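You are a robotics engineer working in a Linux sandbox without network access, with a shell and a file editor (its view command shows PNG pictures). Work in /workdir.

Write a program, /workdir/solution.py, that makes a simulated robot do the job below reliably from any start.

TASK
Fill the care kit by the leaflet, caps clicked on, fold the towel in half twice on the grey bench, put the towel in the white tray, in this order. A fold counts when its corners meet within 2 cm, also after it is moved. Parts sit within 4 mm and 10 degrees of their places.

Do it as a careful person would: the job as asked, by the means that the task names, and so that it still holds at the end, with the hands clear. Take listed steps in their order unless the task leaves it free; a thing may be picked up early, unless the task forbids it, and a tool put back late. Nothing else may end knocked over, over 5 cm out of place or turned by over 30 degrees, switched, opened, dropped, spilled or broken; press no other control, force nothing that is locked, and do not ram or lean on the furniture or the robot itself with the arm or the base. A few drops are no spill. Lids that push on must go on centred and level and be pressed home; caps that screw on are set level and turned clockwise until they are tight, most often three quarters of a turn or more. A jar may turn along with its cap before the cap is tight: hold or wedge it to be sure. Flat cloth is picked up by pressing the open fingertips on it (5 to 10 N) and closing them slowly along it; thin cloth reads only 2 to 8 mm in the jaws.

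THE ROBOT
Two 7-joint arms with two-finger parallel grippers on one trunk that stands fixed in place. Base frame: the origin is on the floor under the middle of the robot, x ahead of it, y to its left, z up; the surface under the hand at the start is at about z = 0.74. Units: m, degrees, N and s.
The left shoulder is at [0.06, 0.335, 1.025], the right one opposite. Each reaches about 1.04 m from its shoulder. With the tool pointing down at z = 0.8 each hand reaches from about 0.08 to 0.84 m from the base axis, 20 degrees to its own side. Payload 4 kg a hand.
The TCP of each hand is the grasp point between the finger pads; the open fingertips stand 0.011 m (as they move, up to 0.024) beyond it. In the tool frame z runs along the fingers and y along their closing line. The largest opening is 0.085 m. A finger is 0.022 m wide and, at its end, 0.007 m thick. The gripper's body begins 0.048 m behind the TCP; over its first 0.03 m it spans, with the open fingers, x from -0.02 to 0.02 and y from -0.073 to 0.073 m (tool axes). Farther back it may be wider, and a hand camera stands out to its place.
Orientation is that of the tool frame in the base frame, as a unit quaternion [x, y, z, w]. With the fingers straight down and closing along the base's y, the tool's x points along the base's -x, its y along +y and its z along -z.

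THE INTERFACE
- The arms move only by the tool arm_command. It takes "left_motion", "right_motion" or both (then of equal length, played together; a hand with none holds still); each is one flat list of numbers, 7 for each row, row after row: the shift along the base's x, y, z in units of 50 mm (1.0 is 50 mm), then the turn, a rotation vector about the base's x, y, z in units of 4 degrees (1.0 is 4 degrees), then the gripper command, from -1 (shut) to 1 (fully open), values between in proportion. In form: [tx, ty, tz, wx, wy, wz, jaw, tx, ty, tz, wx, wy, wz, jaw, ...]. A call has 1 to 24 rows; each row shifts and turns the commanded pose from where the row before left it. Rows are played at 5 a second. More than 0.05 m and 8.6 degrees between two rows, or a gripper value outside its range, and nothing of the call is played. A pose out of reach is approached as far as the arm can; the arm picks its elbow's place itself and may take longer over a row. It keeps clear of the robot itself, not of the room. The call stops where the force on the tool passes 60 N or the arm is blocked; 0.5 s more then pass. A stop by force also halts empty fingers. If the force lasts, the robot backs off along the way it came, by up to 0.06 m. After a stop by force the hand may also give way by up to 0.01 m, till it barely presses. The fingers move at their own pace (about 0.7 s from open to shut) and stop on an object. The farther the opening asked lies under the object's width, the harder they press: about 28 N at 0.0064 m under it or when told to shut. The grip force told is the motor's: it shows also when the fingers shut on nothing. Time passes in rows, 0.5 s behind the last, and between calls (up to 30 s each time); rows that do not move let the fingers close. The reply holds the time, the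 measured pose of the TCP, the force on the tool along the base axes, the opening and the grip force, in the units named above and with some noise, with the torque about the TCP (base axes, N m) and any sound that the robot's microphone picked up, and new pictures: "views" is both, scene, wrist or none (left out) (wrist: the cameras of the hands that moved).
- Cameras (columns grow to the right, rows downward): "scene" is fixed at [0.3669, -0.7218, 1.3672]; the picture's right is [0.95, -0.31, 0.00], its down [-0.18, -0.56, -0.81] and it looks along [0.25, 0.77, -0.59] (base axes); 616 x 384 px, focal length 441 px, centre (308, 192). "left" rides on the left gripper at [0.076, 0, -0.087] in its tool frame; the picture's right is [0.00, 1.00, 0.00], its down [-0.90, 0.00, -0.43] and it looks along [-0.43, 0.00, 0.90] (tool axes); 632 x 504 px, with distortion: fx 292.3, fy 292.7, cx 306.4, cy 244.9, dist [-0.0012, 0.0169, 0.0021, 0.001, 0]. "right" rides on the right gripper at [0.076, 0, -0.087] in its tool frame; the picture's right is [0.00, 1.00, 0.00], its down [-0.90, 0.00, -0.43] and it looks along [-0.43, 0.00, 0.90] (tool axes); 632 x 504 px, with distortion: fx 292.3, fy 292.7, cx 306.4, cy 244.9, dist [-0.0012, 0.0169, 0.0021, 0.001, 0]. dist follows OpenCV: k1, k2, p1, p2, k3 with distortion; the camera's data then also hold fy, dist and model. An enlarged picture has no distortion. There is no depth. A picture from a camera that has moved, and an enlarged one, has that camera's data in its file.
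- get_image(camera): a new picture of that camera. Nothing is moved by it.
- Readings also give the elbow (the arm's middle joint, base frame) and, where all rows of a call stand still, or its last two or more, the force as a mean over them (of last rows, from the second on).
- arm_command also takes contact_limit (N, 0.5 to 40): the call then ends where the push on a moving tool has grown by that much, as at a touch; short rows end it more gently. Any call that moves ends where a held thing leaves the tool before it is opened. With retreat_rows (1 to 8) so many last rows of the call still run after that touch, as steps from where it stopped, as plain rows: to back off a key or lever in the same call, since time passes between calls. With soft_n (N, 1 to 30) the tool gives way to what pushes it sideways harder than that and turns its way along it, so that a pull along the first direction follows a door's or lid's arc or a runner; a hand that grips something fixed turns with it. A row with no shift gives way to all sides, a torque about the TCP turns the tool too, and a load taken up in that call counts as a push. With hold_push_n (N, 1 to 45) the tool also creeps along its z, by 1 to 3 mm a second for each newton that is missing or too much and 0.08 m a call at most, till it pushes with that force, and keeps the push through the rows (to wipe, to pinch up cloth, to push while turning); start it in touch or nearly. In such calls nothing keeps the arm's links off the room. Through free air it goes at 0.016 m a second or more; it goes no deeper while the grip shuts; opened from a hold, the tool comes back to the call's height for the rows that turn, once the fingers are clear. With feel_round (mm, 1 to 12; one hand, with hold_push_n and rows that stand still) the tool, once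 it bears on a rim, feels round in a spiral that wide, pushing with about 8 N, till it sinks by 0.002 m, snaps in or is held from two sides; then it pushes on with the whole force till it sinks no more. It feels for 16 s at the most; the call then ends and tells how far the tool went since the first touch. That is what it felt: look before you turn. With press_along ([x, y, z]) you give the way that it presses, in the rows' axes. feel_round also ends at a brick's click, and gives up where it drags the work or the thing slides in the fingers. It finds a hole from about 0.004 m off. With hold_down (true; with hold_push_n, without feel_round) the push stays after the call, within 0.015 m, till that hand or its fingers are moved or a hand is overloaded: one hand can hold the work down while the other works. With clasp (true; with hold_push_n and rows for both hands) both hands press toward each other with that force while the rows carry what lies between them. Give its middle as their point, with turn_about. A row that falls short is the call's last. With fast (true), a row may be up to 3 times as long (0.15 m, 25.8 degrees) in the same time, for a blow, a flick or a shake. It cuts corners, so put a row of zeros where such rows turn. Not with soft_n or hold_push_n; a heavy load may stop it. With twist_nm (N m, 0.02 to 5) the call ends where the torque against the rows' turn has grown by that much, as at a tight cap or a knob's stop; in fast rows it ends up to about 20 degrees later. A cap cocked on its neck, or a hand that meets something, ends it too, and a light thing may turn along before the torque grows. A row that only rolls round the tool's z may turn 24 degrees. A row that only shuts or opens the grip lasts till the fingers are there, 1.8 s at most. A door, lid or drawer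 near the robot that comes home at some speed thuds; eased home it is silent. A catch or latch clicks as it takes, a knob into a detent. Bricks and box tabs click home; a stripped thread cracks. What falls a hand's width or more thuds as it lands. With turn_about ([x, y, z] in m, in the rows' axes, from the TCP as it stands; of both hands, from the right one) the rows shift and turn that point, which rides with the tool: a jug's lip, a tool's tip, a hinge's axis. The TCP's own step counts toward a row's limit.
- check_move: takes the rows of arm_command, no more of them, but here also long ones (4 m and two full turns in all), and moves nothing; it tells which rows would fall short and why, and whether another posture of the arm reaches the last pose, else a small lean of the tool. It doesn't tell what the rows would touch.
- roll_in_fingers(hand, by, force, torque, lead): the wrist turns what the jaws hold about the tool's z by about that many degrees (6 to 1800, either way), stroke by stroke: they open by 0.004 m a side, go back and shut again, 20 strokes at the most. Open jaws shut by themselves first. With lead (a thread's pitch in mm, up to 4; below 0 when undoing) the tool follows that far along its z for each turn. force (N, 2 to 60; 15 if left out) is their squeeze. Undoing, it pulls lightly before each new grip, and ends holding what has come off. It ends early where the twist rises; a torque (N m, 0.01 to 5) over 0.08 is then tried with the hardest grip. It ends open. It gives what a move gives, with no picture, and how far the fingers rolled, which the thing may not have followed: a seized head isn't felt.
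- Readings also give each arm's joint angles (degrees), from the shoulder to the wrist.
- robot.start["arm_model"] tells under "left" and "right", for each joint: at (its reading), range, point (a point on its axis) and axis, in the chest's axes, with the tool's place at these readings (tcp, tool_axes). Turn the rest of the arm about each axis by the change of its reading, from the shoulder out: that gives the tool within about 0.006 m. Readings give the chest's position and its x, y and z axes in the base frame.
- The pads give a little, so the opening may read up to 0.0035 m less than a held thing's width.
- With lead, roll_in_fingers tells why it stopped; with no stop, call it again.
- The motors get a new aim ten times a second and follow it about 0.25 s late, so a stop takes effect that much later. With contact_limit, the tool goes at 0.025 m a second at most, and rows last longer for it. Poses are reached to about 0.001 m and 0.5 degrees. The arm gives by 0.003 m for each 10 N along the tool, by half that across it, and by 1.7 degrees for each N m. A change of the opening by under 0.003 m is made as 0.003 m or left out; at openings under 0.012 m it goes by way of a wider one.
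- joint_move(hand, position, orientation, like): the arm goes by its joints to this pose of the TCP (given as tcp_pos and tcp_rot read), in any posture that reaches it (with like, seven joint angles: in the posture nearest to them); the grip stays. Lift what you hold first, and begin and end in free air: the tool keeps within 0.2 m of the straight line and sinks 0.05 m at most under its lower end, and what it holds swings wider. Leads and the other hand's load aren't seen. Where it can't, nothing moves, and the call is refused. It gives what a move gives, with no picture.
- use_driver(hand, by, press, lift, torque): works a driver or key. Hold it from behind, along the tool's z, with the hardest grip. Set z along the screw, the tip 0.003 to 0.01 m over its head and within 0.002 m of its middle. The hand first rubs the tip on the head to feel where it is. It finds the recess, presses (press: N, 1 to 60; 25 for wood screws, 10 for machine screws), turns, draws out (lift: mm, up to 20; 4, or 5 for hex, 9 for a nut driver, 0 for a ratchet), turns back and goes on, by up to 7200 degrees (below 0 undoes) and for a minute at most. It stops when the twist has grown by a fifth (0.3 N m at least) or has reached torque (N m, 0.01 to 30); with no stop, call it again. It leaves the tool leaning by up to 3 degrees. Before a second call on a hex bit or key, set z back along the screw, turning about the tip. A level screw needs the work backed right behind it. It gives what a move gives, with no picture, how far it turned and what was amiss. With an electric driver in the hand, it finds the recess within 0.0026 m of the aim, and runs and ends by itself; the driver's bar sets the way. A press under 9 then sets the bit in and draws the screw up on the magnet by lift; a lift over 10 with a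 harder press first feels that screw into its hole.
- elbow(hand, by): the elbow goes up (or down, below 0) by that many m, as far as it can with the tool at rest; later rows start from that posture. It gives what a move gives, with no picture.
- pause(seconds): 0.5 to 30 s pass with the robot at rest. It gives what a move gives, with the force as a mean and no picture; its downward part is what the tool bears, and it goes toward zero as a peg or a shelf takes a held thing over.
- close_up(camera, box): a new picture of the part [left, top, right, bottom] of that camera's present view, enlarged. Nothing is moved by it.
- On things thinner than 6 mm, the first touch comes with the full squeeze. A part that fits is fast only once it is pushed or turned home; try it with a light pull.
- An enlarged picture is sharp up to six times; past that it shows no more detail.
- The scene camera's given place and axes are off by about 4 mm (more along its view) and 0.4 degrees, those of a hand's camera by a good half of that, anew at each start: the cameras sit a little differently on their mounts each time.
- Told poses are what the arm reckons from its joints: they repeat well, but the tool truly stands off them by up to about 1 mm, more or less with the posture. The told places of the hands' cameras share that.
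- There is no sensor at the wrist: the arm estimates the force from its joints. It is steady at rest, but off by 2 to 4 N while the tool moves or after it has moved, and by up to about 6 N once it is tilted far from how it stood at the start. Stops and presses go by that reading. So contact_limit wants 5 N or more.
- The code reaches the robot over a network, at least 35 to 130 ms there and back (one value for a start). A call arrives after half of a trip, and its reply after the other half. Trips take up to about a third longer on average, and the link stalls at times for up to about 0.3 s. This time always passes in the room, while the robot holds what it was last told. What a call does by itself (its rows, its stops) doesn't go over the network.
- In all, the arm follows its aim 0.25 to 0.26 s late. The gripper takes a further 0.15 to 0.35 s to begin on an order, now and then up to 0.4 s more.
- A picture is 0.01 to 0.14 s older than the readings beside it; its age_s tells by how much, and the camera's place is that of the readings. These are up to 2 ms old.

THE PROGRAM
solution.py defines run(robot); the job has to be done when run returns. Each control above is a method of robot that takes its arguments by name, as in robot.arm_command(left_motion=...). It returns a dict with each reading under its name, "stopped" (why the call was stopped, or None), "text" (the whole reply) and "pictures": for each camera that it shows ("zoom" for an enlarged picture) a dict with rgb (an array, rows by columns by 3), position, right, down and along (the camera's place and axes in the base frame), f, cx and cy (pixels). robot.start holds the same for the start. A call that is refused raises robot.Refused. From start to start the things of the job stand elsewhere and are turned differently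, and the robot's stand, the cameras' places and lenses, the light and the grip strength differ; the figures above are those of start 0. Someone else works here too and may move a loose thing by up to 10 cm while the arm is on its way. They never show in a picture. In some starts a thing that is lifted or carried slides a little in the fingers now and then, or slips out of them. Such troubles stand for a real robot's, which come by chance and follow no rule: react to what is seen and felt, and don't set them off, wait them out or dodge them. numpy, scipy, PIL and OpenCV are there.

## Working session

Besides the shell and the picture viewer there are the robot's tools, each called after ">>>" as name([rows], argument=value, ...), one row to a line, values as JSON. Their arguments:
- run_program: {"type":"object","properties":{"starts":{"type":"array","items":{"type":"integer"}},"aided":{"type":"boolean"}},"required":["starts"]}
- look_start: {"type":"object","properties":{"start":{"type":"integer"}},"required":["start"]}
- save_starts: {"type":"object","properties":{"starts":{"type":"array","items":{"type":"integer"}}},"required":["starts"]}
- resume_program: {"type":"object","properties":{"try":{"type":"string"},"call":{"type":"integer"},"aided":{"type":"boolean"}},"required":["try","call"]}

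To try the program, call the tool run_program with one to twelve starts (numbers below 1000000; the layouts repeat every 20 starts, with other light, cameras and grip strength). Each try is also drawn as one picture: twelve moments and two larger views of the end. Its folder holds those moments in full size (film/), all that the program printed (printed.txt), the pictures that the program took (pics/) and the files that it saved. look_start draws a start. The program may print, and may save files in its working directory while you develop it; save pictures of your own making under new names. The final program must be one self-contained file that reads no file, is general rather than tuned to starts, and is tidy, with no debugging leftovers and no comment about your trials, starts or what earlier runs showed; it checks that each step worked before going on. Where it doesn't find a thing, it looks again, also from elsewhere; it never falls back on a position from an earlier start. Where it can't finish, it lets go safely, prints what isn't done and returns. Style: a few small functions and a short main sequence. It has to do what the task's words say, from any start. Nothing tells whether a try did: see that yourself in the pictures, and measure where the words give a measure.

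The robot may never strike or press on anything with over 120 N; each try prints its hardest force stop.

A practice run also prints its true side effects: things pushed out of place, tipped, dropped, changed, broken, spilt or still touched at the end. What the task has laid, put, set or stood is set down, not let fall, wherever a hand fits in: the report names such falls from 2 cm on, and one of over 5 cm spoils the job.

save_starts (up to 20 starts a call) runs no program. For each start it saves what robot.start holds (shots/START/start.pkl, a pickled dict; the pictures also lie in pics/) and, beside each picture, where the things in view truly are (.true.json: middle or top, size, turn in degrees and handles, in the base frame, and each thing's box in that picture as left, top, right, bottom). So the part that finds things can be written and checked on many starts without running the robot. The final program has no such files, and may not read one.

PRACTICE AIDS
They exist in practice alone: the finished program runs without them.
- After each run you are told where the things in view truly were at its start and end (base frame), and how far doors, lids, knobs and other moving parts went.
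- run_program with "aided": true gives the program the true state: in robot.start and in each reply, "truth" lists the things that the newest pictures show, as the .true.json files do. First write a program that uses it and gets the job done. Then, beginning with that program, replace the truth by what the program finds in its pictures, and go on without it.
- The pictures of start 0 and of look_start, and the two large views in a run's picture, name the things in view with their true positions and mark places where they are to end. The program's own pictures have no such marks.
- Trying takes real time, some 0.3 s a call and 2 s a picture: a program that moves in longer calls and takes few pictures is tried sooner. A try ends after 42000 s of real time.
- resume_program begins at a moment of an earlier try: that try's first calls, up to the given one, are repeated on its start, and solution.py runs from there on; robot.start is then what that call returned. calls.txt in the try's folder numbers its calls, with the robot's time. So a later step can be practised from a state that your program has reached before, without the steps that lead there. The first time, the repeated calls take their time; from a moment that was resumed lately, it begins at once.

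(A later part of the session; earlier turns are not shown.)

```bash
cd /workdir && ls src && wc -l src/*.py && cat src/a_base.py
```

```text
a_base.py
b_kit.py
c_towel.py
d_fold.py
e_main.py
  386 src/a_base.py
  510 src/b_kit.py
  305 src/c_towel.py
  616 src/d_fold.py
   34 src/e_main.py
 1851 total
"""Fill the care kit, fold the towel twice and lay it in the tray."""
import collections
import itertools

import cv2
import numpy as np
from scipy import ndimage
from scipy.optimize import least_squares
from scipy.spatial.transform import Rotation

HANDS = ("left", "right")
SIDE = {"left": 1.0, "right": -1.0}
SHOULDER = {"left": np.array([0.06, 0.335, 1.025]), "right": np.array([0.06, -0.335, 1.025])}
WRIST_TO_TCP = 0.31
ARM_FOLDED, ARM_REACH = 0.262, 0.715
UPPER_ARM, FOREARM = 0.42, 0.315
OPEN = 0.085
BENCH_Z = 0.74
CAMERA_IN_TOOL = np.array([0.076, 0.0, -0.087])
CAMERA_PITCH = 25.5
UP = np.array([0.0, 0.0, 1.0])
FINGERS_DOWN = Rotation.from_quat([0.0, 1.0, 0.0, 0.0])
FELL_SHORT = "the arm fell short"
STEPS = ("fill the kit", "fold the towel twice", "put the towel in the tray")


class Failed(Exception):
    """A step of the job cannot be finished."""


# ---------------------------------------------------------------- geometry

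def unit(v):
    return np.asarray(v, float) / max(np.linalg.norm(v), 1e-9)


def heading(degrees):
    return np.array([np.cos(np.radians(degrees)), np.sin(np.radians(degrees))])


def bearing(v):
    return float(np.degrees(np.arctan2(v[1], v[0])))


def wrap(degrees):
    return (degrees + 180.0) % 360.0 - 180.0


def across(v):
    return np.array([-v[1], v[0]])


def from_frame(frame, xy):
    """Base-frame places of points that are given in a frame (x, y, yaw)."""
    xy = np.asarray(xy, float)
    return frame[:2] + xy[..., :1] * heading(frame[2]) + xy[..., 1:2] * heading(frame[2] + 90)


def to_frame(frame, xy):
    return (np.asarray(xy)[..., :2] - frame[:2]) @ np.array([heading(frame[2]), heading(frame[2] + 90)]).T


def at_height(xy, z):
    xy = np.asarray(xy, float)[..., :2]
    return np.concatenate([xy, np.broadcast_to(z, xy.shape[:-1])[..., None]], axis=-1)


# ---------------------------------------------------------------- motion
# A pose is [x, y, z, yaw, lean x, lean y, opening]. The yaw is not wrapped, so that it also
# says which way round the wrist turns; at 180 the camera is on the far side of the hand.
# The lean is the horizontal direction, in degrees, that the fingers point to.

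def pose(position, yaw, lean=(0.0, 0.0), opening=OPEN):
    return np.array([*position, yaw, *lean, opening], float)


def changed(p, shift=(0.0, 0.0, 0.0), z=None, opening=None):
    p = p.copy()
    p[:3] += shift
    p[2] = p[2] if z is None else z
    p[6] = p[6] if opening is None else opening
    return p


def rotation(p):
    lean = Rotation.from_rotvec([p[5], -p[4], 0.0], degrees=True)
    return lean * Rotation.from_euler("z", p[3], degrees=True) * FINGERS_DOWN


def finger_length(opening):
    """How far the fingertips stand beyond the TCP; the linkage pushes them out as it shuts."""
    return np.sqrt(0.0575 ** 2 - (opening / 2 - 0.0055) ** 2) - 0.033


def easy_yaw(hand, xy):
    """The yaw at which the last joint is in the middle of its range."""
    return 180.0 + bearing(np.asarray(xy)[:2] - SHOULDER[hand][:2])


def stretch(hand, p, shifts=0.0):
    """Distance from the shoulder to the wrist, also with the pose shifted."""
    return np.linalg.norm(p[:3] + shifts - WRIST_TO_TCP * rotation(p).apply(UP) - SHOULDER[hand], axis=-1)


def at_ease(hand, p):
    """Whether the arm reaches a pose without standing its upper arm on end."""
    return ARM_FOLDED + 0.01 < stretch(hand, p) < ARM_REACH and stretch(hand, p, -UPPER_ARM * UP) > FOREARM + 0.03


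def within_reach(hand, p, outward=None):
    """The pose, with the fingers leant away from the shoulder or toward it as far as the arm needs."""
    p = p.copy()
    outward = unit(p[:2] - SHOULDER[hand][:2]) if outward is None else outward
    for _ in range(45):
        p[4:6] += outward * (int(stretch(hand, p) > ARM_REACH) - int(stretch(hand, p) < ARM_FOLDED))
    return p


def rows(start, path):
    """The rows of arm_command that lead from a pose through the poses of a path."""
    numbers = []
    for last, p in zip([start, *path], path):
        turn = (rotation(p) * rotation(last).inv()).as_rotvec(degrees=True)
        numbers += [*(p[:3] - last[:3]) / 0.05, *turn / 4, np.clip(2 * p[6] / OPEN - 1, -1, 1)]
    return [float(v) for v in numbers]


class Arms:
    """Keeps the commanded pose of both hands and turns poses into rows."""

    def __init__(self, robot):
        self.robot = robot
        self.reply = robot.start
        self.pose = {}
        self.snaps = 0
        self.mount = {hand: np.zeros(6) for hand in HANDS}
        for hand in HANDS:
            yaw = easy_yaw(hand, self.position(hand)) - SIDE[hand] * self.reply[hand + "_joint angles"][6]
            self.pose[hand] = pose(self.position(hand), yaw, opening=min(self.width(hand), OPEN))
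            self.sync(hand)

    def position(self, hand):
        return np.array(self.reply[hand + "_tcp_pos"])

    def force(self, hand):
        return np.array(self.reply[hand + "_force"])

    def width(self, hand):
        return self.reply[hand + "_gripper_width"]

    def sync(self, hand):
        """Take the measured pose as the commanded one."""
        old = self.pose[hand]
        turn = Rotation.from_quat(self.reply[hand + "_tcp_rot"])
        along = turn.apply(UP)
        lean = unit(along[:2]) * np.degrees(np.arccos(min(-along[2], 1.0)))
        rest = rotation(pose(UP, 0.0, lean)).inv() * turn
        yaw = -bearing(rest.apply([1.0, 0.0, 0.0]))
        self.pose[hand] = pose(self.position(hand), old[3] + wrap(yaw - old[3]), lean, old[6])

    def send(self, paths, options):
        """One call with a pose a row for each hand in paths. Returns why it did not get to their end, if so."""
        self.reply = self.robot.arm_command(**{h + "_motion": rows(self.pose[h], path) for h, path in paths.items()}, **options)
        self.pose.update({h: path[-1].copy() for h, path in paths.items()})
        self.snaps += "snap" in self.reply["text"]
        why = self.reply["stopped"] or (FELL_SHORT if any(map(self.astray, paths)) else None)
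        for hand in paths if why else ():
            self.sync(hand)
        return why

    def play(self, paths, **options):
        """Play paths of any length; an arm that falls short gets a second try."""
        for first in range(0, len(next(iter(paths.values()))), 24):
            part = {h: path[first:first + 24] for h, path in paths.items()}
            why = self.send(part, options)
            if why == FELL_SHORT:
                print("   short", {h: ((self.pose[h] - path[-1])[:6] * [1000, 1000, 1000, 1, 1, 1]).round().tolist() for h, path in part.items()})
                again = self.lines([{h: path[-1] for h, path in part.items()}], 0.03, 2)
                why = self.send({h: path[:24] for h, path in again.items()}, options)
            if why:
                return why
        return None

    def astray(self, hand):
        """Whether the hand is off its commanded pose without pressing on something."""
        turn = Rotation.from_quat(self.reply[hand + "_tcp_rot"]) * rotation(self.pose[hand]).inv()
        off = np.linalg.norm(self.position(hand) - self.pose[hand][:3]) > 0.008 or turn.magnitude() > np.radians(6)
        return off and np.linalg.norm(self.force(hand)) < 9

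    def lines(self, goals, step, rest):
        """Paths that go straight through the goals, each a dict of poses by hand, then stand for rest rows."""
        paths = {hand: [self.pose[hand]] for hand in goals[0]}
        for goal in goals:
            spans = [np.abs(goal[hand] - path[-1]) for hand, path in paths.items()]
            count = max(max(np.linalg.norm(s[:3]) / step, (s[3] + np.linalg.norm(s[4:6])) / 8.4) for s in spans)
            for hand, path in paths.items():
                path += list(np.linspace(path[-1], goal[hand], max(int(np.ceil(count - 1e-6)), 1) + 1)[1:])
        return {hand: path[1:] + path[-1:] * rest for hand, path in paths.items()}

    def move(self, *goals, step=0.04, rest=0, **options):
        return self.play(self.lines(goals, step, rest), **options)

    def go(self, hand, *poses, **options):
        return self.move(*[{hand: p} for p in poses], **options)

    def reaches(self, *goals):
        """Whether the hands could go straight through the goals, eight at the most."""
        motions = {}
        for hand in goals[0]:
            nodes = [self.pose[hand]] + [goal[hand] for goal in goals]
            motions[hand + "_motion"] = rows(nodes[0], [p for a, b in zip(nodes, nodes[1:]) for p in np.linspace(a, b, 4)[1:]])
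        try:
            self.checked = self.robot.check_move(**motions)["text"]
            return "short" not in self.checked
        except self.robot.Refused:
            return False

    def twisted(self, hand):
        """Whether the arm has wound itself round its shoulder or has turned its wrist over."""
        joints, p = self.reply[hand + "_joint angles"], self.pose[hand]
        toward = -SIDE[hand] * bearing(p[:3] - WRIST_TO_TCP * rotation(p).apply(UP) - SHOULDER[hand])
        return joints[1] < 0 or abs(joints[0] - toward) > 75 or joints[5] < 0

    def untwist(self, hand, p=None):
        """If the arm is twisted, go by its joints to a pose, or to the present one, in the usual posture."""
        if not self.twisted(hand):
            return
        p = self.pose[hand] if p is None else p
        wrist = p[:3] - WRIST_TO_TCP * rotation(p).apply(UP)
        like = [-SIDE[hand] * bearing(wrist - SHOULDER[hand]) - 15, 25, -25, 100, 10, 60, SIDE[hand] * (easy_yaw(hand, wrist) - p[3])]
        print("untwist", hand, self.reply[hand + "_joint angles"])
        try:
            self.reply = self.robot.joint_move(hand=hand, position=p[:3].tolist(), orientation=rotation(p).as_quat().tolist(),
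                                               like=[float(np.clip(j, -170, 170)) for j in like])
        except self.robot.Refused as why:
            print("   now refused", why)
            return
        print("   now", self.reply[hand + "_joint angles"], self.reply["t"])
        self.pose[hand] = changed(p, opening=self.pose[hand][6])
        self.sync(hand)

    def seen(self, hand):
        """The hand's picture from the end of the last move."""
        picture = self.reply.get("pictures", {}).get(hand) or self.robot.get_image(camera=hand)["pictures"][hand]
        return remounted(picture, self.mount[hand])

    def close_up(self, hand, picture, point, half):
        """An enlarged picture of what lies within half of a point in the hand's present picture."""
        size = np.clip(half * picture["f"] / np.linalg.norm(point - picture["position"]), 40, 200) * np.array([1.25, 1.0])
        middle = np.clip(project(picture, point), size, picture["rgb"].shape[1::-1] - size)
        reply = self.robot.close_up(camera=hand, box=[int(v) for v in (*middle - size, *middle + size)])
        return remounted(reply["pictures"]["zoom"], self.mount[hand])


# ---------------------------------------------------------------- pictures

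def project(picture, points):
    """Pixels of points in the base frame."""
    d = np.asarray(points, float) - picture["position"]
    depth = np.maximum(d @ picture["along"], 1e-3)
    x, y = d @ picture["right"] / depth, d @ picture["down"] / depth
    if "dist" in picture:
        k1, k2, p1, p2, k3 = picture["dist"]
        r2 = np.minimum(x * x + y * y, 4.0)
        gain = 1 + r2 * (k1 + r2 * (k2 + r2 * k3))
        x, y = (x * gain + 2 * p1 * x * y + p2 * (r2 + 2 * x * x),
                y * gain + p1 * (r2 + 2 * y * y) + 2 * p2 * x * y)
    return np.stack([picture["cx"] + picture["f"] * x, picture["cy"] + picture.get("fy", picture["f"]) * y], axis=-1)


def triangulate(pictures, pixels, guess):
    """The point that is seen at a pixel of each picture, and by how much the lines of sight miss it."""
    def misses(point):
        return np.concatenate([(project(p, point) - pixel) / p["f"] * np.linalg.norm(guess - p["position"]) for p, pixel in zip(pictures, pixels)])

    fit = least_squares(misses, guess, method="lm")
    return fit.x, np.abs(fit.fun).max()


def sample(image, pixels, outside=0.0):
    """Values of an image at pixels (rows by columns by 2) that count from the picture's corner."""
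    pixels = (pixels - 0.5).astype(np.float32)
    return cv2.remap(image, pixels[..., 0], pixels[..., 1], cv2.INTER_LINEAR,
                     borderMode=cv2.BORDER_CONSTANT, borderValue=[outside] * 4)


class Plan:
    """A square grid on a level plane; the first index runs along x, the second along y."""

    def __init__(self, centre, half, cell, z):
        self.cell, self.z = cell, z
        self.size = 2 * int(round(half / cell)) + 1
        self.origin = np.asarray(centre, float)[:2] - cell * (self.size // 2)
        self.points = at_height(self.place(np.moveaxis(np.indices((self.size, self.size)), 0, -1)), z)

    def place(self, index):
        return self.origin + self.cell * np.asarray(index)

    def index(self, xy):
        return (np.asarray(xy)[..., :2] - self.origin) / self.cell

    def draw(self, picture, image, outside=0.0):
        return sample(image, project(picture, self.points), outside)


def remounted(picture, mount):
    """The picture with its camera shifted and turned in its own axes."""
    axes = np.array([picture["right"], picture["down"], picture["along"]])
    right, down, along = Rotation.from_rotvec(mount[3:]).as_matrix().T @ axes
    return dict(picture, position=picture["position"] + mount[:3] @ axes, right=right, down=down, along=along)


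def in_view(picture, pixels):
    """Which pixels lie in the picture and clear of the fingers."""
    rows, columns = picture["rgb"].shape[:2]
    fingers = (pixels[..., 1] > picture["cy"] + 25) & ("dist" in picture)
    return (pixels > 2).all(axis=-1) & (pixels < [columns - 2, rows - 2]).all(axis=-1) & ~fingers


def steps_seen(picture, frame, model, reach):
    """Where the steps from dark to light of a model (rows of x, y, z and the way to the light side) are seen:
    model points, pixels and normals in m a pixel. Also how many of the model's points were in view."""
    model = np.array(model)
    points = at_height(from_frame(frame, model), model[:, 2])
    outward = at_height(from_frame(frame * [0, 0, 1], model[:, 3:]), 0.0)
    offsets = np.linspace(-reach, reach, 41)
    lines = project(picture, points[:, None] + offsets[:, None] * outward[:, None])
    rise = np.gradient(sample(cv2.GaussianBlur(picture["rgb"].mean(axis=2), (0, 0), 0.7), lines), offsets, axis=1)
    peak = rise.argmax(axis=1)
    weight = np.maximum(rise - 0.5 * rise.max(axis=1, keepdims=True), 0) * (np.abs(offsets - offsets[peak, None]) < 0.0015)
    found = points + outward * (weight @ offsets / (weight.sum(axis=1) + 1e-9))[:, None]
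    pixels = project(picture, found)
    tangent = project(picture, found + 0.001 * np.cross(outward, UP)) - pixels
    scale = np.linalg.norm(found - picture["position"], axis=1) / picture["f"] / (np.linalg.norm(tangent, axis=1) + 1e-9)
    visible = in_view(picture, lines).all(axis=1)
    seen = visible & (peak > 1) & (peak < 39) & (rise.max(axis=1) > 12 * np.percentile(picture["rgb"][::8, ::8], 80))
    return model[seen, :3], pixels[seen], (tangent[:, ::-1] * [-1, 1] * scale[:, None])[seen], visible.sum()


def fit_edges(model_of, pictures, frame, mount, reach):
    """The frame of a thing with straight edges, the camera's mounting error (refined only from
    several pictures), and the share of the edges in view that agree with them."""
    steps = np.diag([0.001, 0.001, 0.4, 0.001, 0.001, 0.001, 0.003, 0.003, 0.003])[:9 if len(pictures) > 1 else 3]
    state = np.r_[frame, mount]
    for width in (reach, max(reach / 2, 0.003), 0.003, 0.002):
        edges = [steps_seen(remounted(p, state[3:]), state[:3], model_of(state[:3], p["position"]), width) for p in pictures]

        def gaps(trial):
            return 1000 * np.concatenate([
                ((project(remounted(picture, trial[3:]), at_height(from_frame(trial, model), model[:, 2])) - pixels) * normals).sum(axis=1)
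                for picture, (model, pixels, normals, _) in zip(pictures, edges)])

        def misfit(change):
            trial, soft = state + change @ steps, 200 * width
            return np.r_[soft * np.arctan(gaps(trial) / soft), 0.2 * change[:3], 500 * trial[3:6], 400 * trial[6:]]

        state = state + least_squares(misfit, np.zeros(len(steps)), max_nfev=15).x @ steps
    return state[:3], state[3:], np.sum(np.abs(gaps(state)) < 1.5) / (sum(edge[3] for edge in edges) + 15)


def bench_colour(picture):
    """The colour of the commonest plain, nearly grey surface in a picture."""
    rgb = cv2.GaussianBlur(picture["rgb"].astype(np.float32), (0, 0), 2)[::4, ::4].reshape(-1, 3) + 4
    tint = np.log(rgb[:, [0, 2]] / rgb[:, [1]])
    grey = (np.abs(tint).max(axis=1) < 0.28) & (rgb[:, 1] > 0.5 * np.percentile(rgb[:, 1], 90))
    if grey.sum() < 50:
        return np.full(3, 160.0)
    votes, *edges = np.histogram2d(*tint[grey].T, bins=56, range=[[-0.28, 0.28]] * 2)
    peak = np.unravel_index(ndimage.gaussian_filter(votes, 1.0).argmax(), votes.shape)
    mode = np.array([edge[k] + 0.005 for edge, k in zip(edges, peak)])
    return np.median(rgb[grey & (np.abs(tint - mode).max(axis=1) < 0.04)], axis=0)


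def balanced(picture, white=None, blur=0.8):
    """The picture's colours relative to the bench's."""
    rgb = cv2.GaussianBlur(picture["rgb"].astype(np.float32), (0, 0), blur) + 4
    return (rgb / (bench_colour(picture) if white is None else white)).astype(np.float32)


def view_pose(target, distance, yaw, lean=0.0, off_axis=0.0, opening=OPEN):
    """A pose whose camera has the target off_axis degrees above the middle of its picture.
    The fingers lean toward the camera's side by lean degrees."""
    p = pose(UP, yaw, -lean * heading(yaw), opening)
    angle = np.radians(CAMERA_PITCH - off_axis)
    p[:3] = target - rotation(p).apply(CAMERA_IN_TOOL + distance * np.array([-np.sin(angle), 0.0, np.cos(angle)]))
    return p
```

```bash
cd /workdir && cat src/b_kit.py
```

```text
# ---------------------------------------------------------------- the kit

FLOOR_Z = BENCH_Z + 0.004
RIM_Z = BENCH_Z + 0.022
TRAY_HALF = np.array([0.100, 0.155])
FOAM_EDGE = 0.0422
INSIDE = TRAY_HALF - 0.0025
HOLE_Z = FLOOR_Z + 0.002
POCKET = np.array([0.0, (FOAM_EDGE - INSIDE[1]) / 2])
CLEAR_Z = FLOOR_Z + 0.108
HOVER_Z = CLEAR_Z + 0.025
JAW_PLAY = 0.014
HUES = {"red": 2, "orange": 28, "yellow": 50, "green": 124, "blue": -141, "purple": -87}


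class Part:
    """A round part. Its shape is a list of rings (height, radius, colour up to the next ring), in mm.
    It goes into the foam hole at hole, in the tray's frame, or onto the part named by onto."""

    def __init__(self, name, shape, grip, hole=None, onto=None, seat=0.0):
        self.name, self.onto = name, onto
        self.rings = np.array([ring[:2] for ring in shape]) / 1000
        self.colours = [ring[2] for ring in shape]
        self.mark = next(colour for colour in self.colours if colour in HUES)
        self.height = self.rings[-1, 0]
        self.grip, self.seat = grip / 1000, seat / 1000
        self.width = 2 * self.radius(self.grip)
        self.hole = None if hole is None else np.array(hole) / 1000

    def radius(self, above):
        """The largest radius from a height upward."""
        z, r = self.rings.T
        return max(np.interp(above, z, r), r[z >= above].max(initial=0.0)) if above < self.height else 0.0


def cap_shape(radius, height, colour):
    return [(0, radius, colour), (height - 1.3, radius, colour), (height, radius - 1.3, colour)]


PARTS = [
    Part("mist bottle", [(0, 15, "white"), (20, 15, "blue"), (46, 15, "white"), (50, 15, "white"), (55, 9.3, "white"),
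                         (63, 9, "white"), (64, 6, "white"), (74, 5.6, "white")], 27, hole=(-64, 124.2)),
    Part("blower", [(0, 17.5, "black"), (20, 17.5, "black"), (30, 20.7, "black"), (40, 21, "black"), (50, 18.5, "black"),
                    (58, 12.5, "black"), (63, 6, "red"), (92, 2, "red")], 30, hole=(0, 123.7)),
    Part("dropper", [(0, 11.5, "white"), (20, 11.5, "green"), (38, 11.5, "white"), (40, 11.5, "white"), (44, 6.5, "white"),
                     (50, 6.3, "white"), (53, 3.2, "white"), (60, 1.7, "white")], 22, hole=(64, 123.8)),
    Part("swab tube", [(0, 13, "yellow"), (24, 13, "yellow"), (52, 13, "white"), (62, 13, "white")], 32, hole=(64, 70.3)),
    Part("brush", [(0, 10, "purple"), (34, 10, "purple"), (36, 7.7, "white"), (42.5, 7.5, "white"), (43, 5.7, "black"),
                   (51, 6.4, "black"), (58, 4.2, "black")], 21, hole=(0, 68.3)),
    Part("grease pot", [(0, 16, "white"), (16, 16, "orange"), (25, 16, "white"), (27, 16, "white"), (28, 13.5, "white"),
                        (34, 13.3, "white")], 19, hole=(-64, 70.4)),
    Part("purple cap", cap_shape(10, 26, "purple"), 8, onto="brush", seat=36),
    Part("orange lid", cap_shape(16.5, 11, "orange"), 2.5, onto="grease pot", seat=28),
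    Part("green cap", cap_shape(9, 20, "green"), 5, onto="dropper", seat=44),
    Part("blue cap", cap_shape(12, 24, "blue"), 7, onto="mist bottle", seat=54),
]
PART = {part.name: part for part in PARTS}


def foam_template(yaw, cell):
    """The foam with its holes and a margin round it, as a plan."""
    middle = (FOAM_EDGE + INSIDE[1]) / 2
    xy = to_frame(np.array([0.0, 0.0, yaw]), Plan((0, 0), 0.13, cell, 0.0).points)
    beyond = (np.abs(xy) - [INSIDE[0], INSIDE[1] - middle]).max(axis=-1)
    image = np.where(beyond < 0, 1.0, -1.0) * (beyond < 0.018)
    for part in PARTS:
        if part.hole is not None:
            image[np.linalg.norm(xy - part.hole + [0.0, middle], axis=-1) < part.rings[0, 1]] = 0.0
    return image.astype(np.float32), middle


def tray_edges(tray, camera):
    """The steps from dark to light at the rim and the foam."""
    xs, ys = np.linspace(-0.085, 0.085, 30), np.linspace(-0.14, 0.14, 50)
    foam_z = FLOOR_Z if to_frame(tray, camera)[1] < FOAM_EDGE else RIM_Z
    return ([(side * INSIDE[0], y, RIM_Z, side, 0) for side in (-1, 1) for y in ys]
            + [(x, side * INSIDE[1], RIM_Z, 0, side) for side in (-1, 1) for x in xs]
            + [(x, FOAM_EDGE, foam_z, 0, -1) for x in xs])


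def find_tray(picture):
    """The tray's (x, y, yaw) from its foam and rim, or None."""
    plan = Plan((0.55, -0.2), 0.7, 0.004, RIM_Z)
    rgb = balanced(picture, blur=1.5)
    foam = (np.abs(np.log(rgb[..., 2] / rgb[..., 0]) - 0.17) < 0.13) & (np.abs(rgb[..., 1] - 0.48) < 0.27)
    foam = plan.draw(picture, foam.astype(np.float32) - 0.4) * in_view(picture, project(picture, plan.points))
    guesses = []
    for yaw in range(0, 180, 4):
        template, middle = foam_template(yaw, plan.cell)
        fit = cv2.matchTemplate(foam, template / np.abs(template).sum(), cv2.TM_CCORR)
        index = np.array(np.unravel_index(fit.argmax(), fit.shape)) + len(template) // 2
        guesses += [(fit.max(), (*plan.place(index) - middle * heading(y + 90), y)) for y in (yaw, yaw + 180)]
    fits = [fit_edges(tray_edges, [picture], np.array(tray), np.zeros(6), 0.012) for _, tray in sorted(guesses)[-4:]]
    tray, _, share = max(fits, key=lambda fit: fit[2])
    return tray if share > 0.6 else None


def colour_maps(picture):
    """For each colour's name, how much each pixel looks like it, from 0 to 1."""
    rgb = np.log(balanced(picture, blur=0.6))
    warm, lime = rgb[..., 0] - rgb[..., 1:].mean(axis=-1), 0.866 * (rgb[..., 1] - rgb[..., 2])
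    hue = np.degrees(np.arctan2(lime, warm))
    vivid = np.clip((np.hypot(warm, lime) - 0.15) / 0.1, 0, 1)
    dark = np.clip((-0.75 - rgb.max(axis=-1)) / 0.3, 0, 1)
    maps = {name: vivid * np.exp(-(wrap(hue - own) / 18) ** 4) for name, own in HUES.items()}
    return dict(maps, black=dark, white=(1 - vivid) * (1 - dark))


def likeness(part, picture, feet):
    """For each foot place, how well the part's colours fit there (up to 1), and whether it is in view."""
    if "maps" not in picture:
        picture["maps"] = colour_maps(picture)
    maps = picture["maps"]
    sight = picture["position"] - feet - part.height / 2 * UP
    sight /= np.linalg.norm(sight, axis=1, keepdims=True)
    facing = np.arctan2(sight[:, 1], sight[:, 0])[:, None]

    def seen(colour, z, r, angles):
        turn = facing + np.radians(angles)
        points = feet[:, None] + np.stack([r * np.cos(turn), r * np.sin(turn), np.full(turn.shape, z)], axis=-1)
        return sample(maps[colour], project(picture, points)).mean(axis=1)

    sums = {colour: np.zeros((2, len(feet))) for colour in part.colours}
    rings = np.vstack([part.rings, [part.height, 0.0]])
    for colour, low, high in zip(part.colours, rings, rings[1:]):
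        area = np.maximum((high - low)[0] * np.linalg.norm(sight[:, :2], axis=1) - (high - low)[1] * sight[:, 2], 0.0)
        for share in (0.25, 0.75):
            sums[colour] += [area * seen(colour, *(low + share * (high - low)), [-50, -20, 20, 50]), area]
    score = np.prod([(0.1 + 0.9 * total / (area + 1e-5)) ** (0.5 if colour == "white" else 1)
                     for colour, (total, area) in sums.items()], axis=0)
    z = part.rings[part.colours.index(part.mark), 0]
    around = seen(part.mark, z, part.radius(z) + 0.005, [-90, -45, 0, 45, 90]) * 0.7
    around += seen(part.mark, part.height, part.radius(z) + 0.005, [-135, 135, 180]) * 0.3
    return score * (1 - around), in_view(picture, project(picture, feet + part.height / 2 * UP))


def edge_field(image, soft):
    """Edges as vectors of doubled direction, so that their polarity does not count."""
    image = cv2.GaussianBlur(image.astype(np.float32), (0, 0), 1.5)
    gy, gx = np.gradient(image, axis=(0, 1))
    field = np.stack([(gx * gx - gy * gy).sum(axis=-1), (2 * gx * gy).sum(axis=-1)], axis=-1)
    size = np.sqrt(np.linalg.norm(field, axis=-1, keepdims=True))
    return field / (size * (size + soft) + 1e-9)


def fit_part(part, picture, foot, axes=((1, 0, 0), (0, 1, 0)), reach=0.006):
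    """The foot's place, shifted along two axes till the part's outline lies on the picture's edges,
    and how strong those edges are (up to 1). Of a part that stands in its hole, the foam hides the lower end."""
    turn = np.radians(np.arange(0, 360, 7.5))
    hidden = RIM_Z - HOLE_Z if np.isclose(foot[2], HOLE_Z) else 0.0
    rings = np.array([at_height(r * np.stack([np.cos(turn), np.sin(turn)], axis=1), max(z, hidden)) for z, r in part.rings])
    middle = part.height * 0.6 * UP
    pixel = np.linalg.norm(foot + middle - picture["position"]) / picture["f"] / 3
    for margin in (int(reach / pixel), 5):
        circles = project(picture, foot + rings)
        corner = np.floor(circles.min(axis=(0, 1))) - 4
        size = np.minimum(3 * (np.ceil(circles.max(axis=(0, 1))) + 4 - corner), 900).astype(int)
        drawing = np.zeros((size[1], size[0], 8), np.float32)
        for k, colour in enumerate(part.colours):
            hull = cv2.convexHull(np.round(((circles[k:k + 2].reshape(-1, 2) - corner) * 3 - 0.5) * 16).astype(np.int32))
            drawing[cv2.fillConvexPoly(np.zeros(size[::-1], np.uint8), hull, 1, shift=4) > 0] = np.eye(8)[part.colours.index(colour)]
        template = edge_field(drawing, 1.0)
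        grid = (np.moveaxis(np.indices(size + 2 * margin), 0, -1).transpose(1, 0, 2) - margin + 0.5) / 3 + corner
        fit = cv2.matchTemplate(edge_field(sample(np.sqrt(picture["rgb"].astype(np.float32)), grid), 0.25), template, cv2.TM_CCORR)
        peak = np.array(np.unravel_index(fit.argmax(), fit.shape))
        near = np.linalg.norm(np.moveaxis(np.indices(fit.shape), 0, -1) - peak, axis=-1) < 4
        shift = (np.array(ndimage.center_of_mass(near * np.maximum(fit - 0.85 * fit.max(), 1e-9)))[::-1] - margin) / 3
        slopes = (project(picture, foot + middle + 0.001 * np.array(axes)) - project(picture, foot + middle)) / 0.001
        foot = foot + np.linalg.solve(slopes.T, shift) @ np.array(axes)
    return foot, fit.max() / np.linalg.norm(template, axis=-1).sum()


def find_part(part, pictures, tray, others, place):
    """Where the part stands in or round the tray, clear of the other parts' feet, or in its place if that is known; else None."""
    feet = Plan(tray[:2], 0.29, 0.003, BENCH_Z).points.reshape(-1, 3)
    within = to_frame(tray, feet)
    feet[:, 2] = np.select([(np.abs(within) > TRAY_HALF).any(axis=1), within[:, 1] < FOAM_EDGE], [BENCH_Z, FLOOR_Z], RIM_Z)
    for foot in others:
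        feet = feet[np.linalg.norm(feet[:, :2] - foot[:2], axis=1) > part.width / 2 + 0.008]
    if place is not None:
        feet = np.vstack([feet[np.linalg.norm(feet[:, :2] - place[:2], axis=1) > 0.004], place])
    scores, seen = np.transpose([np.hstack([likeness(part, picture, some) for some in np.array_split(feet, 3)])
                                 for picture in pictures], (1, 0, 2))
    score = np.sort(scores * seen, axis=0)[-2:].mean(axis=0)
    found = []
    for _ in range(3):
        k = score.argmax()
        fits = [fit_part(part, picture, feet[k]) for picture, visible in zip(pictures, seen[:, k]) if visible]
        if fits:
            foot, edges = max(fits, key=lambda fit: fit[1])
            found.append((score[k] * edges ** 2, foot))
        score[np.linalg.norm(feet - feet[k], axis=1) < 0.015] = 0.0
    worth, foot = max(found, key=lambda f: f[0], default=(0.0, None))
    print("  found", part.name, [round(float(f[0]), 3) for f in found])
    return foot if worth > 0.03 else None


def see_part(part, picture, foot, **options):
    """The foot's exact place if the part stands about there, else None."""
    foot, edges = fit_part(part, picture, foot, **options)
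    like = likeness(part, picture, foot[None])[0]
    print("  see", part.name, round(float(edges), 2), round(float(like[0]), 2))
    return foot if edges > 0.25 and like[0] > 0.15 else None


def grip_pose(part, foot, yaw, tilt):
    """The pose that grips a standing part, with the hand tilted toward its camera by tilt degrees."""
    p = pose(foot, yaw, tilt * heading(yaw), part.width + JAW_PLAY)
    low_corner = 0.011 * abs(np.sin(np.radians(tilt)))
    return changed(p, (part.grip + low_corner) * UP - finger_length(part.width) * rotation(p).apply(UP))


def hand_gaps(xy, grip, opening, posts):
    """For each box of a hand turned as in grip: how far above the fingertips it begins, and its level
    distance to each post (x, y, top, radius) when the fingertips stand at xy."""
    half, axes = opening / 2, np.array([-heading(grip[3]), heading(grip[3] + 90)])
    slope = np.sin(np.radians(-grip[4:6] @ axes[0]))
    d = (posts[:, :2] - xy[..., None, :2]) @ axes.T
    for rise, out, *size in ((0.0, 0.0, 0.011, half + 0.008), (0.022, 0.0, 0.014, half + 0.018), (0.036, 0.0, 0.02, half + 0.031),
                             (0.06, 0.0, 0.02, 0.068), (0.078, 0.0, 0.05, 0.068), (0.078, 0.06, 0.05, 0.068)):
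        beyond = np.abs(d - [out + (rise + 0.01) * slope, 0.0]) - size
        yield rise - out * slope - (size[0] - 0.011) * abs(slope), np.linalg.norm(np.maximum(beyond, 0.0), axis=-1) - posts[:, 3]


def low_route(part, hand, grip, source, target, posts):
    """Places for a held part's foot that lead from over source, where the hand's pose is grip,
    to over target as low as the posts allow."""
    plan = Plan((source + target) / 2, np.linalg.norm(source - target) / 2 + 0.03, 0.005, source[2])
    reach = np.linalg.norm(plan.points[..., None, :2] - posts[:, :2], axis=-1) - posts[:, 3] - part.radius(0.0)
    needed = np.max([np.where(gap < 0.009, posts[:, 2] - rise - part.grip, RIM_Z).max(axis=-1, initial=RIM_Z)
                     for rise, gap in [(-part.grip, reach), *hand_gaps(plan.points, grip, part.width, posts)]], axis=0) + 0.01
    length = stretch(hand, grip, at_height(plan.points, needed) - source)
    awkward = (length < ARM_FOLDED) | (length > ARM_REACH)
    corners = plan.points[::2, ::2].reshape(-1, 3)[:, :2]
    heights, costs = [], 0.0
    for end in (source, target):
        cells = tuple(np.moveaxis(np.round(plan.index(np.linspace(end[:2], corners, 50))).astype(int), -1, 0))
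        heights.append(needed[cells].max(axis=0))
        costs += (np.linalg.norm(corners - end[:2], axis=1) + 0.02) * (heights[-1] - FLOOR_Z) + awkward[cells].sum(axis=0)
    k = np.argmin(costs)
    return [at_height(xy, z[k]) for xy, z in zip((source, corners[k], corners[k], target), np.repeat(heights, 2, axis=0))]


class Kit:
    """Fills the kit with the right hand."""

    def __init__(self, arms):
        self.arms, self.hand = arms, "right"
        self.tray = None
        self.loose = {}
        self.placed = {}
        self.clicked = set()
        self.grip, self.offset = None, np.zeros(3)
        self.skews = itertools.cycle([0, 20, -20])

    def go(self, *poses, **options):
        return self.arms.go(self.hand, *[within_reach(self.hand, p) for p in poses], **options)

    def look(self, *poses, **options):
        """Move, and return the hand's picture from there."""
        self.go(*poses, rest=1, views="wrist", **options)
        return self.arms.seen(self.hand)

    def rise(self, z):
        here = self.arms.pose[self.hand]
        if here[2] < z - 0.01:
            self.go(changed(here, z=min(here[2] + 0.04, z)), changed(here, z=z), step=0.03)

    def views_round(self, tray, distance):
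        """Pictures of a place from three sides, then of both ends of the tray from low down."""
        hand, opening = self.hand, self.arms.pose[self.hand][6]
        yaws = easy_yaw(hand, tray) + np.array([-95, 0, 95]) + next(self.skews)
        if self.arms.pose[hand][3] > yaws[1]:
            yaws = yaws[::-1]
        poses = [view_pose(at_height(from_frame(tray, [0.0, y]), RIM_Z), distance, yaw, lean, 16, opening)
                 for yaw, y, lean in zip(yaws, (0.0, -0.04, 0.0), (-10, -4, -10))]
        poses += [pose(at_height(from_frame(tray, [0.0, y]), HOVER_Z + distance - 0.3), yaw, opening=opening)
                  for yaw, y in ((yaws[2], -0.1), (yaws[2], 0.1), (yaws[1], 0.1))]
        self.rise(CLEAR_Z + 0.1)
        for p in poses:
            self.look(p, step=0.05)
            yield self.arms.reply["pictures"][hand]

    def survey_tray(self):
        """Find the tray, and measure it and the camera's mounting in pictures from all round it."""
        pictures = list(self.arms.reply.get("pictures", {}).values())[::-1]
        searches = [np.array([x, y, 0.0]) for x, y in ((0.5, -0.3), (0.45, 0.0), (0.45, -0.55))]
        for _ in range(6):
            found = next((tray for tray in map(find_tray, pictures) if tray is not None), None)
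            guess = self.tray if found is None else found
            if guess is None and not searches:
                break
            pictures = list(self.views_round(searches.pop(0), 0.42) if guess is None else self.views_round(guess, 0.32))
            self.tray = None
            if guess is not None:
                tray, mount, share = fit_edges(tray_edges, pictures, guess, self.arms.mount[self.hand], 0.012)
                print("survey", tray.round(4).tolist(), (mount * 1000).round(1), round(share, 2))
                if share > 0.7:
                    self.tray, self.arms.mount[self.hand] = tray, mount
                    return [remounted(picture, mount) for picture in pictures]
        raise Failed("the tray was not found")

    def survey(self):
        """Find the tray and every part that is not yet in its place."""
        pictures = self.survey_tray()
        self.loose = {}
        for part in sorted(PARTS, key=lambda p: (p.name != "orange lid", p.onto is not None)):
            if part.name not in self.placed:
                place = self.place_of(part) if part.onto in (None, *self.placed) else None
                foot = find_part(part, pictures, self.tray, self.feet().values(), place)
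                if foot is not None:
                    self.loose[part.name] = foot

    def feet(self):
        return dict(self.loose, **{name: at_height(from_frame(self.tray, p), p[2]) for name, p in self.placed.items()})

    def place_of(self, part):
        if part.onto:
            return self.feet()[part.onto] + part.seat * UP
        return at_height(from_frame(self.tray, part.hole), HOLE_Z)

    def follow_tray(self, picture):
        """Measure the tray anew. False if it is no longer where it was."""
        tray, _, share = fit_edges(tray_edges, [picture], self.tray, np.zeros(6), 0.005)
        print("  tray", ((tray - self.tray) * [1000, 1000, 1]).round(1), round(share, 2))
        if share > 0.5:
            self.tray = tray
        return share > 0.5

    def locate_tray(self):
        """Where the tray stands now. The hand comes back to where it waits."""
        waiting = self.arms.pose[self.hand]
        view = view_pose(at_height(self.tray, RIM_Z), 0.36, easy_yaw(self.hand, self.tray), -4, 16)
        if not self.follow_tray(self.look(view, step=0.05)):
            self.survey_tray()
            self.rise(waiting[2])
        self.go(waiting, step=0.05)
        return self.tray

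    def posts(self, *without):
        """The parts as upright posts: x, y, top and radius."""
        return np.array([(*foot[:2], foot[2] + z, PART[name].radius(z - 0.005))
                         for name, foot in self.feet().items() if name not in without
                         for z in np.arange(PART[name].height, 0.0, -0.005)]).reshape(-1, 4)

    def choose_grip(self, part, source, target):
        """The yaw and tilt that reach both places and keep the hand clearest of the walls and the other parts."""
        wall = [(x, y) for x in np.linspace(-1, 1, 41) for y in (-1, 1, FOAM_EDGE / INSIDE[1])]
        wall += [(x, y) for x in (-1, 1) for y in np.linspace(-1, 1, 61)]
        posts = np.vstack([self.posts(part.name, part.onto), [(*xy, RIM_Z - 0.003, 0.0) for xy in from_frame(self.tray, wall * INSIDE)]])
        way = np.linspace(0.0, target - source, 6)
        way = np.vstack([way, way + 0.08 * UP])
        choices = []
        for yaw in easy_yaw(self.hand, source) + np.arange(-120, 121, 4.0):
            for tilt in sorted(range(-21, 22, 3), key=abs):
                grip = grip_pose(part, source, yaw, tilt)
                length = stretch(self.hand, grip, way)
                strain = max(ARM_FOLDED + 0.006 - length.min(), length.max() + 0.004 - ARM_REACH, 0.0)
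                if strain == 0.0:
                    break
            gap = min(gap[posts[:, 2] > foot[2] + part.grip + rise - 0.003].min(initial=0.012)
                      for foot in (source, target) for rise, gap in hand_gaps(foot, grip, grip[6], posts))
            choices.append((gap - 10 * strain - 3e-4 * abs(tilt) - 1e-5 * abs(yaw - self.arms.pose[self.hand][3]), yaw, tilt))
        print("  grip", np.round(max(choices), 4).tolist())
        return max(choices)[1:]

    def holds(self, part):
        return abs(self.arms.width(self.hand) - part.width) < 0.004

    def holding(self, foot):
        """The pose that has the held part's foot at a place."""
        return np.r_[foot - rotation(self.grip).apply(self.offset), self.grip[3:]]

    def pick(self, part, foot, turn):
        """Go down to a part that was seen from above, look at it again between the fingers, and grip it. Returns its place."""
        if foot is None:
            return None
        grip = grip_pose(part, foot, *turn)
        self.go(changed(grip, 0.05 * UP), step=0.03)
        picture = self.look(grip, step=0.01, contact_limit=10)
        foot = None if self.arms.reply["stopped"] else see_part(part, picture, foot, reach=0.004)
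        if foot is None:
            return None
        self.grip = changed(grip, opening=part.width - 0.007)
        self.go(self.grip)
        self.offset = rotation(grip).inv().apply(foot - self.arms.position(self.hand)) * [1, 0, 1]
        return foot if self.holds(part) else None

    def carry(self, part, source, target):
        """Take the held part from over one place to over another. Returns the picture from there."""
        route = low_route(part, self.hand, self.holding(source), source, target, self.posts(part.name))
        print("  route", [round(float(p[2] - FLOOR_Z), 3) for p in route[1:3]])
        return self.look(*map(self.holding, route), step=0.02)

    def aim(self, part, picture):
        """Where the held part's foot has to go, by the picture from just over its place; None if
        the part is askew in the fingers or the place is not there."""
        turn = rotation(self.arms.pose[self.hand])
        held = self.arms.position(self.hand) + turn.apply(self.offset)
        seen = see_part(part, picture, held, axes=(turn.apply([0, 1, 0]), UP), reach=0.01)
        if seen is None or not self.follow_tray(picture):
            return None
        target = self.place_of(part)
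        if part.onto:
            base = see_part(PART[part.onto], picture, self.feet()[part.onto], reach=0.003)
            target = target if base is None else base + part.seat * UP
        print("  aim", (turn.inv().apply([seen - held, target - self.place_of(part)]) * 1000).round(1).tolist())
        self.note(part, target - seen)
        return target - (seen - held) * [1, 1, seen[2] < held[2] - 0.003]

    def note(self, part, shift):
        pass

    def lower(self, goal, force, step=0.004):
        """Go down to a touch. Returns how far above the goal that was."""
        self.go(changed(goal, -0.006 * UP), step=step, contact_limit=force)
        return self.arms.position(self.hand)[2] - goal[2]

    def put(self, part, target):
        """Lower the held part into its hole, or onto its neck till it clicks."""
        arms, goal, snaps = self.arms, self.holding(target), self.arms.snaps
        self.go(changed(goal, z=arms.pose[self.hand][2]))
        above = self.lower(goal, 7)
        print("  above", round(above, 4))
        if above > 0.006 and arms.snaps == snaps:
            self.go(arms.pose[self.hand], rest=2, hold_push_n=8, feel_round=4, press_along=[0.0, 0.0, -1.0])
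            arms.sync(self.hand)
            print("  felt")
        if part.onto and arms.snaps == snaps:
            self.lower(changed(arms.pose[self.hand], z=goal[2] - 0.008), 15, 0.002)
        if arms.snaps > snaps:
            self.clicked.add(part.name)

    def release(self, part):
        """Let go and go up. Returns the picture from there."""
        self.go(changed(self.arms.pose[self.hand], opening=part.width + JAW_PLAY))
        here = self.arms.pose[self.hand]
        return self.look(changed(here, 0.04 * UP), changed(here, z=HOVER_Z), step=0.03)

    def press(self, part):
        """Press a cap with the shut fingertips till it clicks. Returns the picture from over it."""
        arms, snaps = self.arms, self.arms.snaps
        top = within_reach(self.hand, pose(self.place_of(part) + (part.height + finger_length(0.0)) * UP, arms.pose[self.hand][3], opening=0.0))
        top[:2] -= finger_length(0.0) * rotation(top).apply(UP)[:2]
        self.go(changed(top, z=HOVER_Z), rest=1)
        self.go(changed(top, 0.015 * UP), step=0.02)
        for force in (30, 40):
            self.lower(changed(top, -0.025 * UP), force, 0.003)
            if arms.snaps > snaps:
                self.clicked.add(part.name)
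                break
        self.rise(HOVER_Z)
        return self.look(changed(top, z=HOVER_Z, opening=OPEN))

    def seated(self, part, picture, pressed=False):
        """Whether the picture shows the part in its place. A cap that is there but has not clicked is pressed."""
        self.follow_tray(picture)
        foot = see_part(part, picture, self.place_of(part))
        if foot is None or np.linalg.norm(foot - self.place_of(part)) > 0.004:
            return False
        if part.onto and part.name not in self.clicked:
            return not pressed and self.seated(part, self.press(part), True)
        self.placed[part.name] = np.r_[to_frame(self.tray, foot), foot[2]]
        self.loose.pop(part.name, None)
        return True

    def fit(self, part):
        """One try at bringing a part to its place, checked by eye."""
        source = self.loose[part.name]
        turn = self.choose_grip(part, source, self.place_of(part))
        self.rise(HOVER_Z)
        picture = self.look(changed(grip_pose(part, source, *turn), z=HOVER_Z), step=0.05)
        if np.linalg.norm(source - self.place_of(part)) < 0.004 and self.seated(part, picture):
            return True
        source = self.pick(part, see_part(part, picture, source), turn)
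        if source is None:
            self.release(part)
            return False
        picture = self.carry(part, source, self.place_of(part))
        target = self.aim(part, picture) if self.holds(part) else None
        if target is None:
            if self.holds(part):
                self.carry(part, self.place_of(part), source)
                self.lower(self.holding(source), 7)
            self.release(part)
            return False
        del self.loose[part.name]
        self.put(part, target)
        return self.seated(part, self.release(part))

    def put_down(self):
        """Set down what the hand may hold, and go up."""
        here = self.arms.pose[self.hand]
        if self.arms.width(self.hand) > here[6] + 0.002:
            self.lower(changed(here, z=BENCH_Z + 0.025), 7)
            self.go(changed(self.arms.pose[self.hand], opening=self.arms.width(self.hand) + JAW_PLAY))
        self.rise(HOVER_Z)

    def fill(self):
        self.survey()
        for part in PARTS:
            for _ in range(4):
                print(part.name)
                if part.name in self.loose and self.fit(part):
                    break
                self.survey()
            else:
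                raise Failed(f"the {part.name} is not in its place")
```

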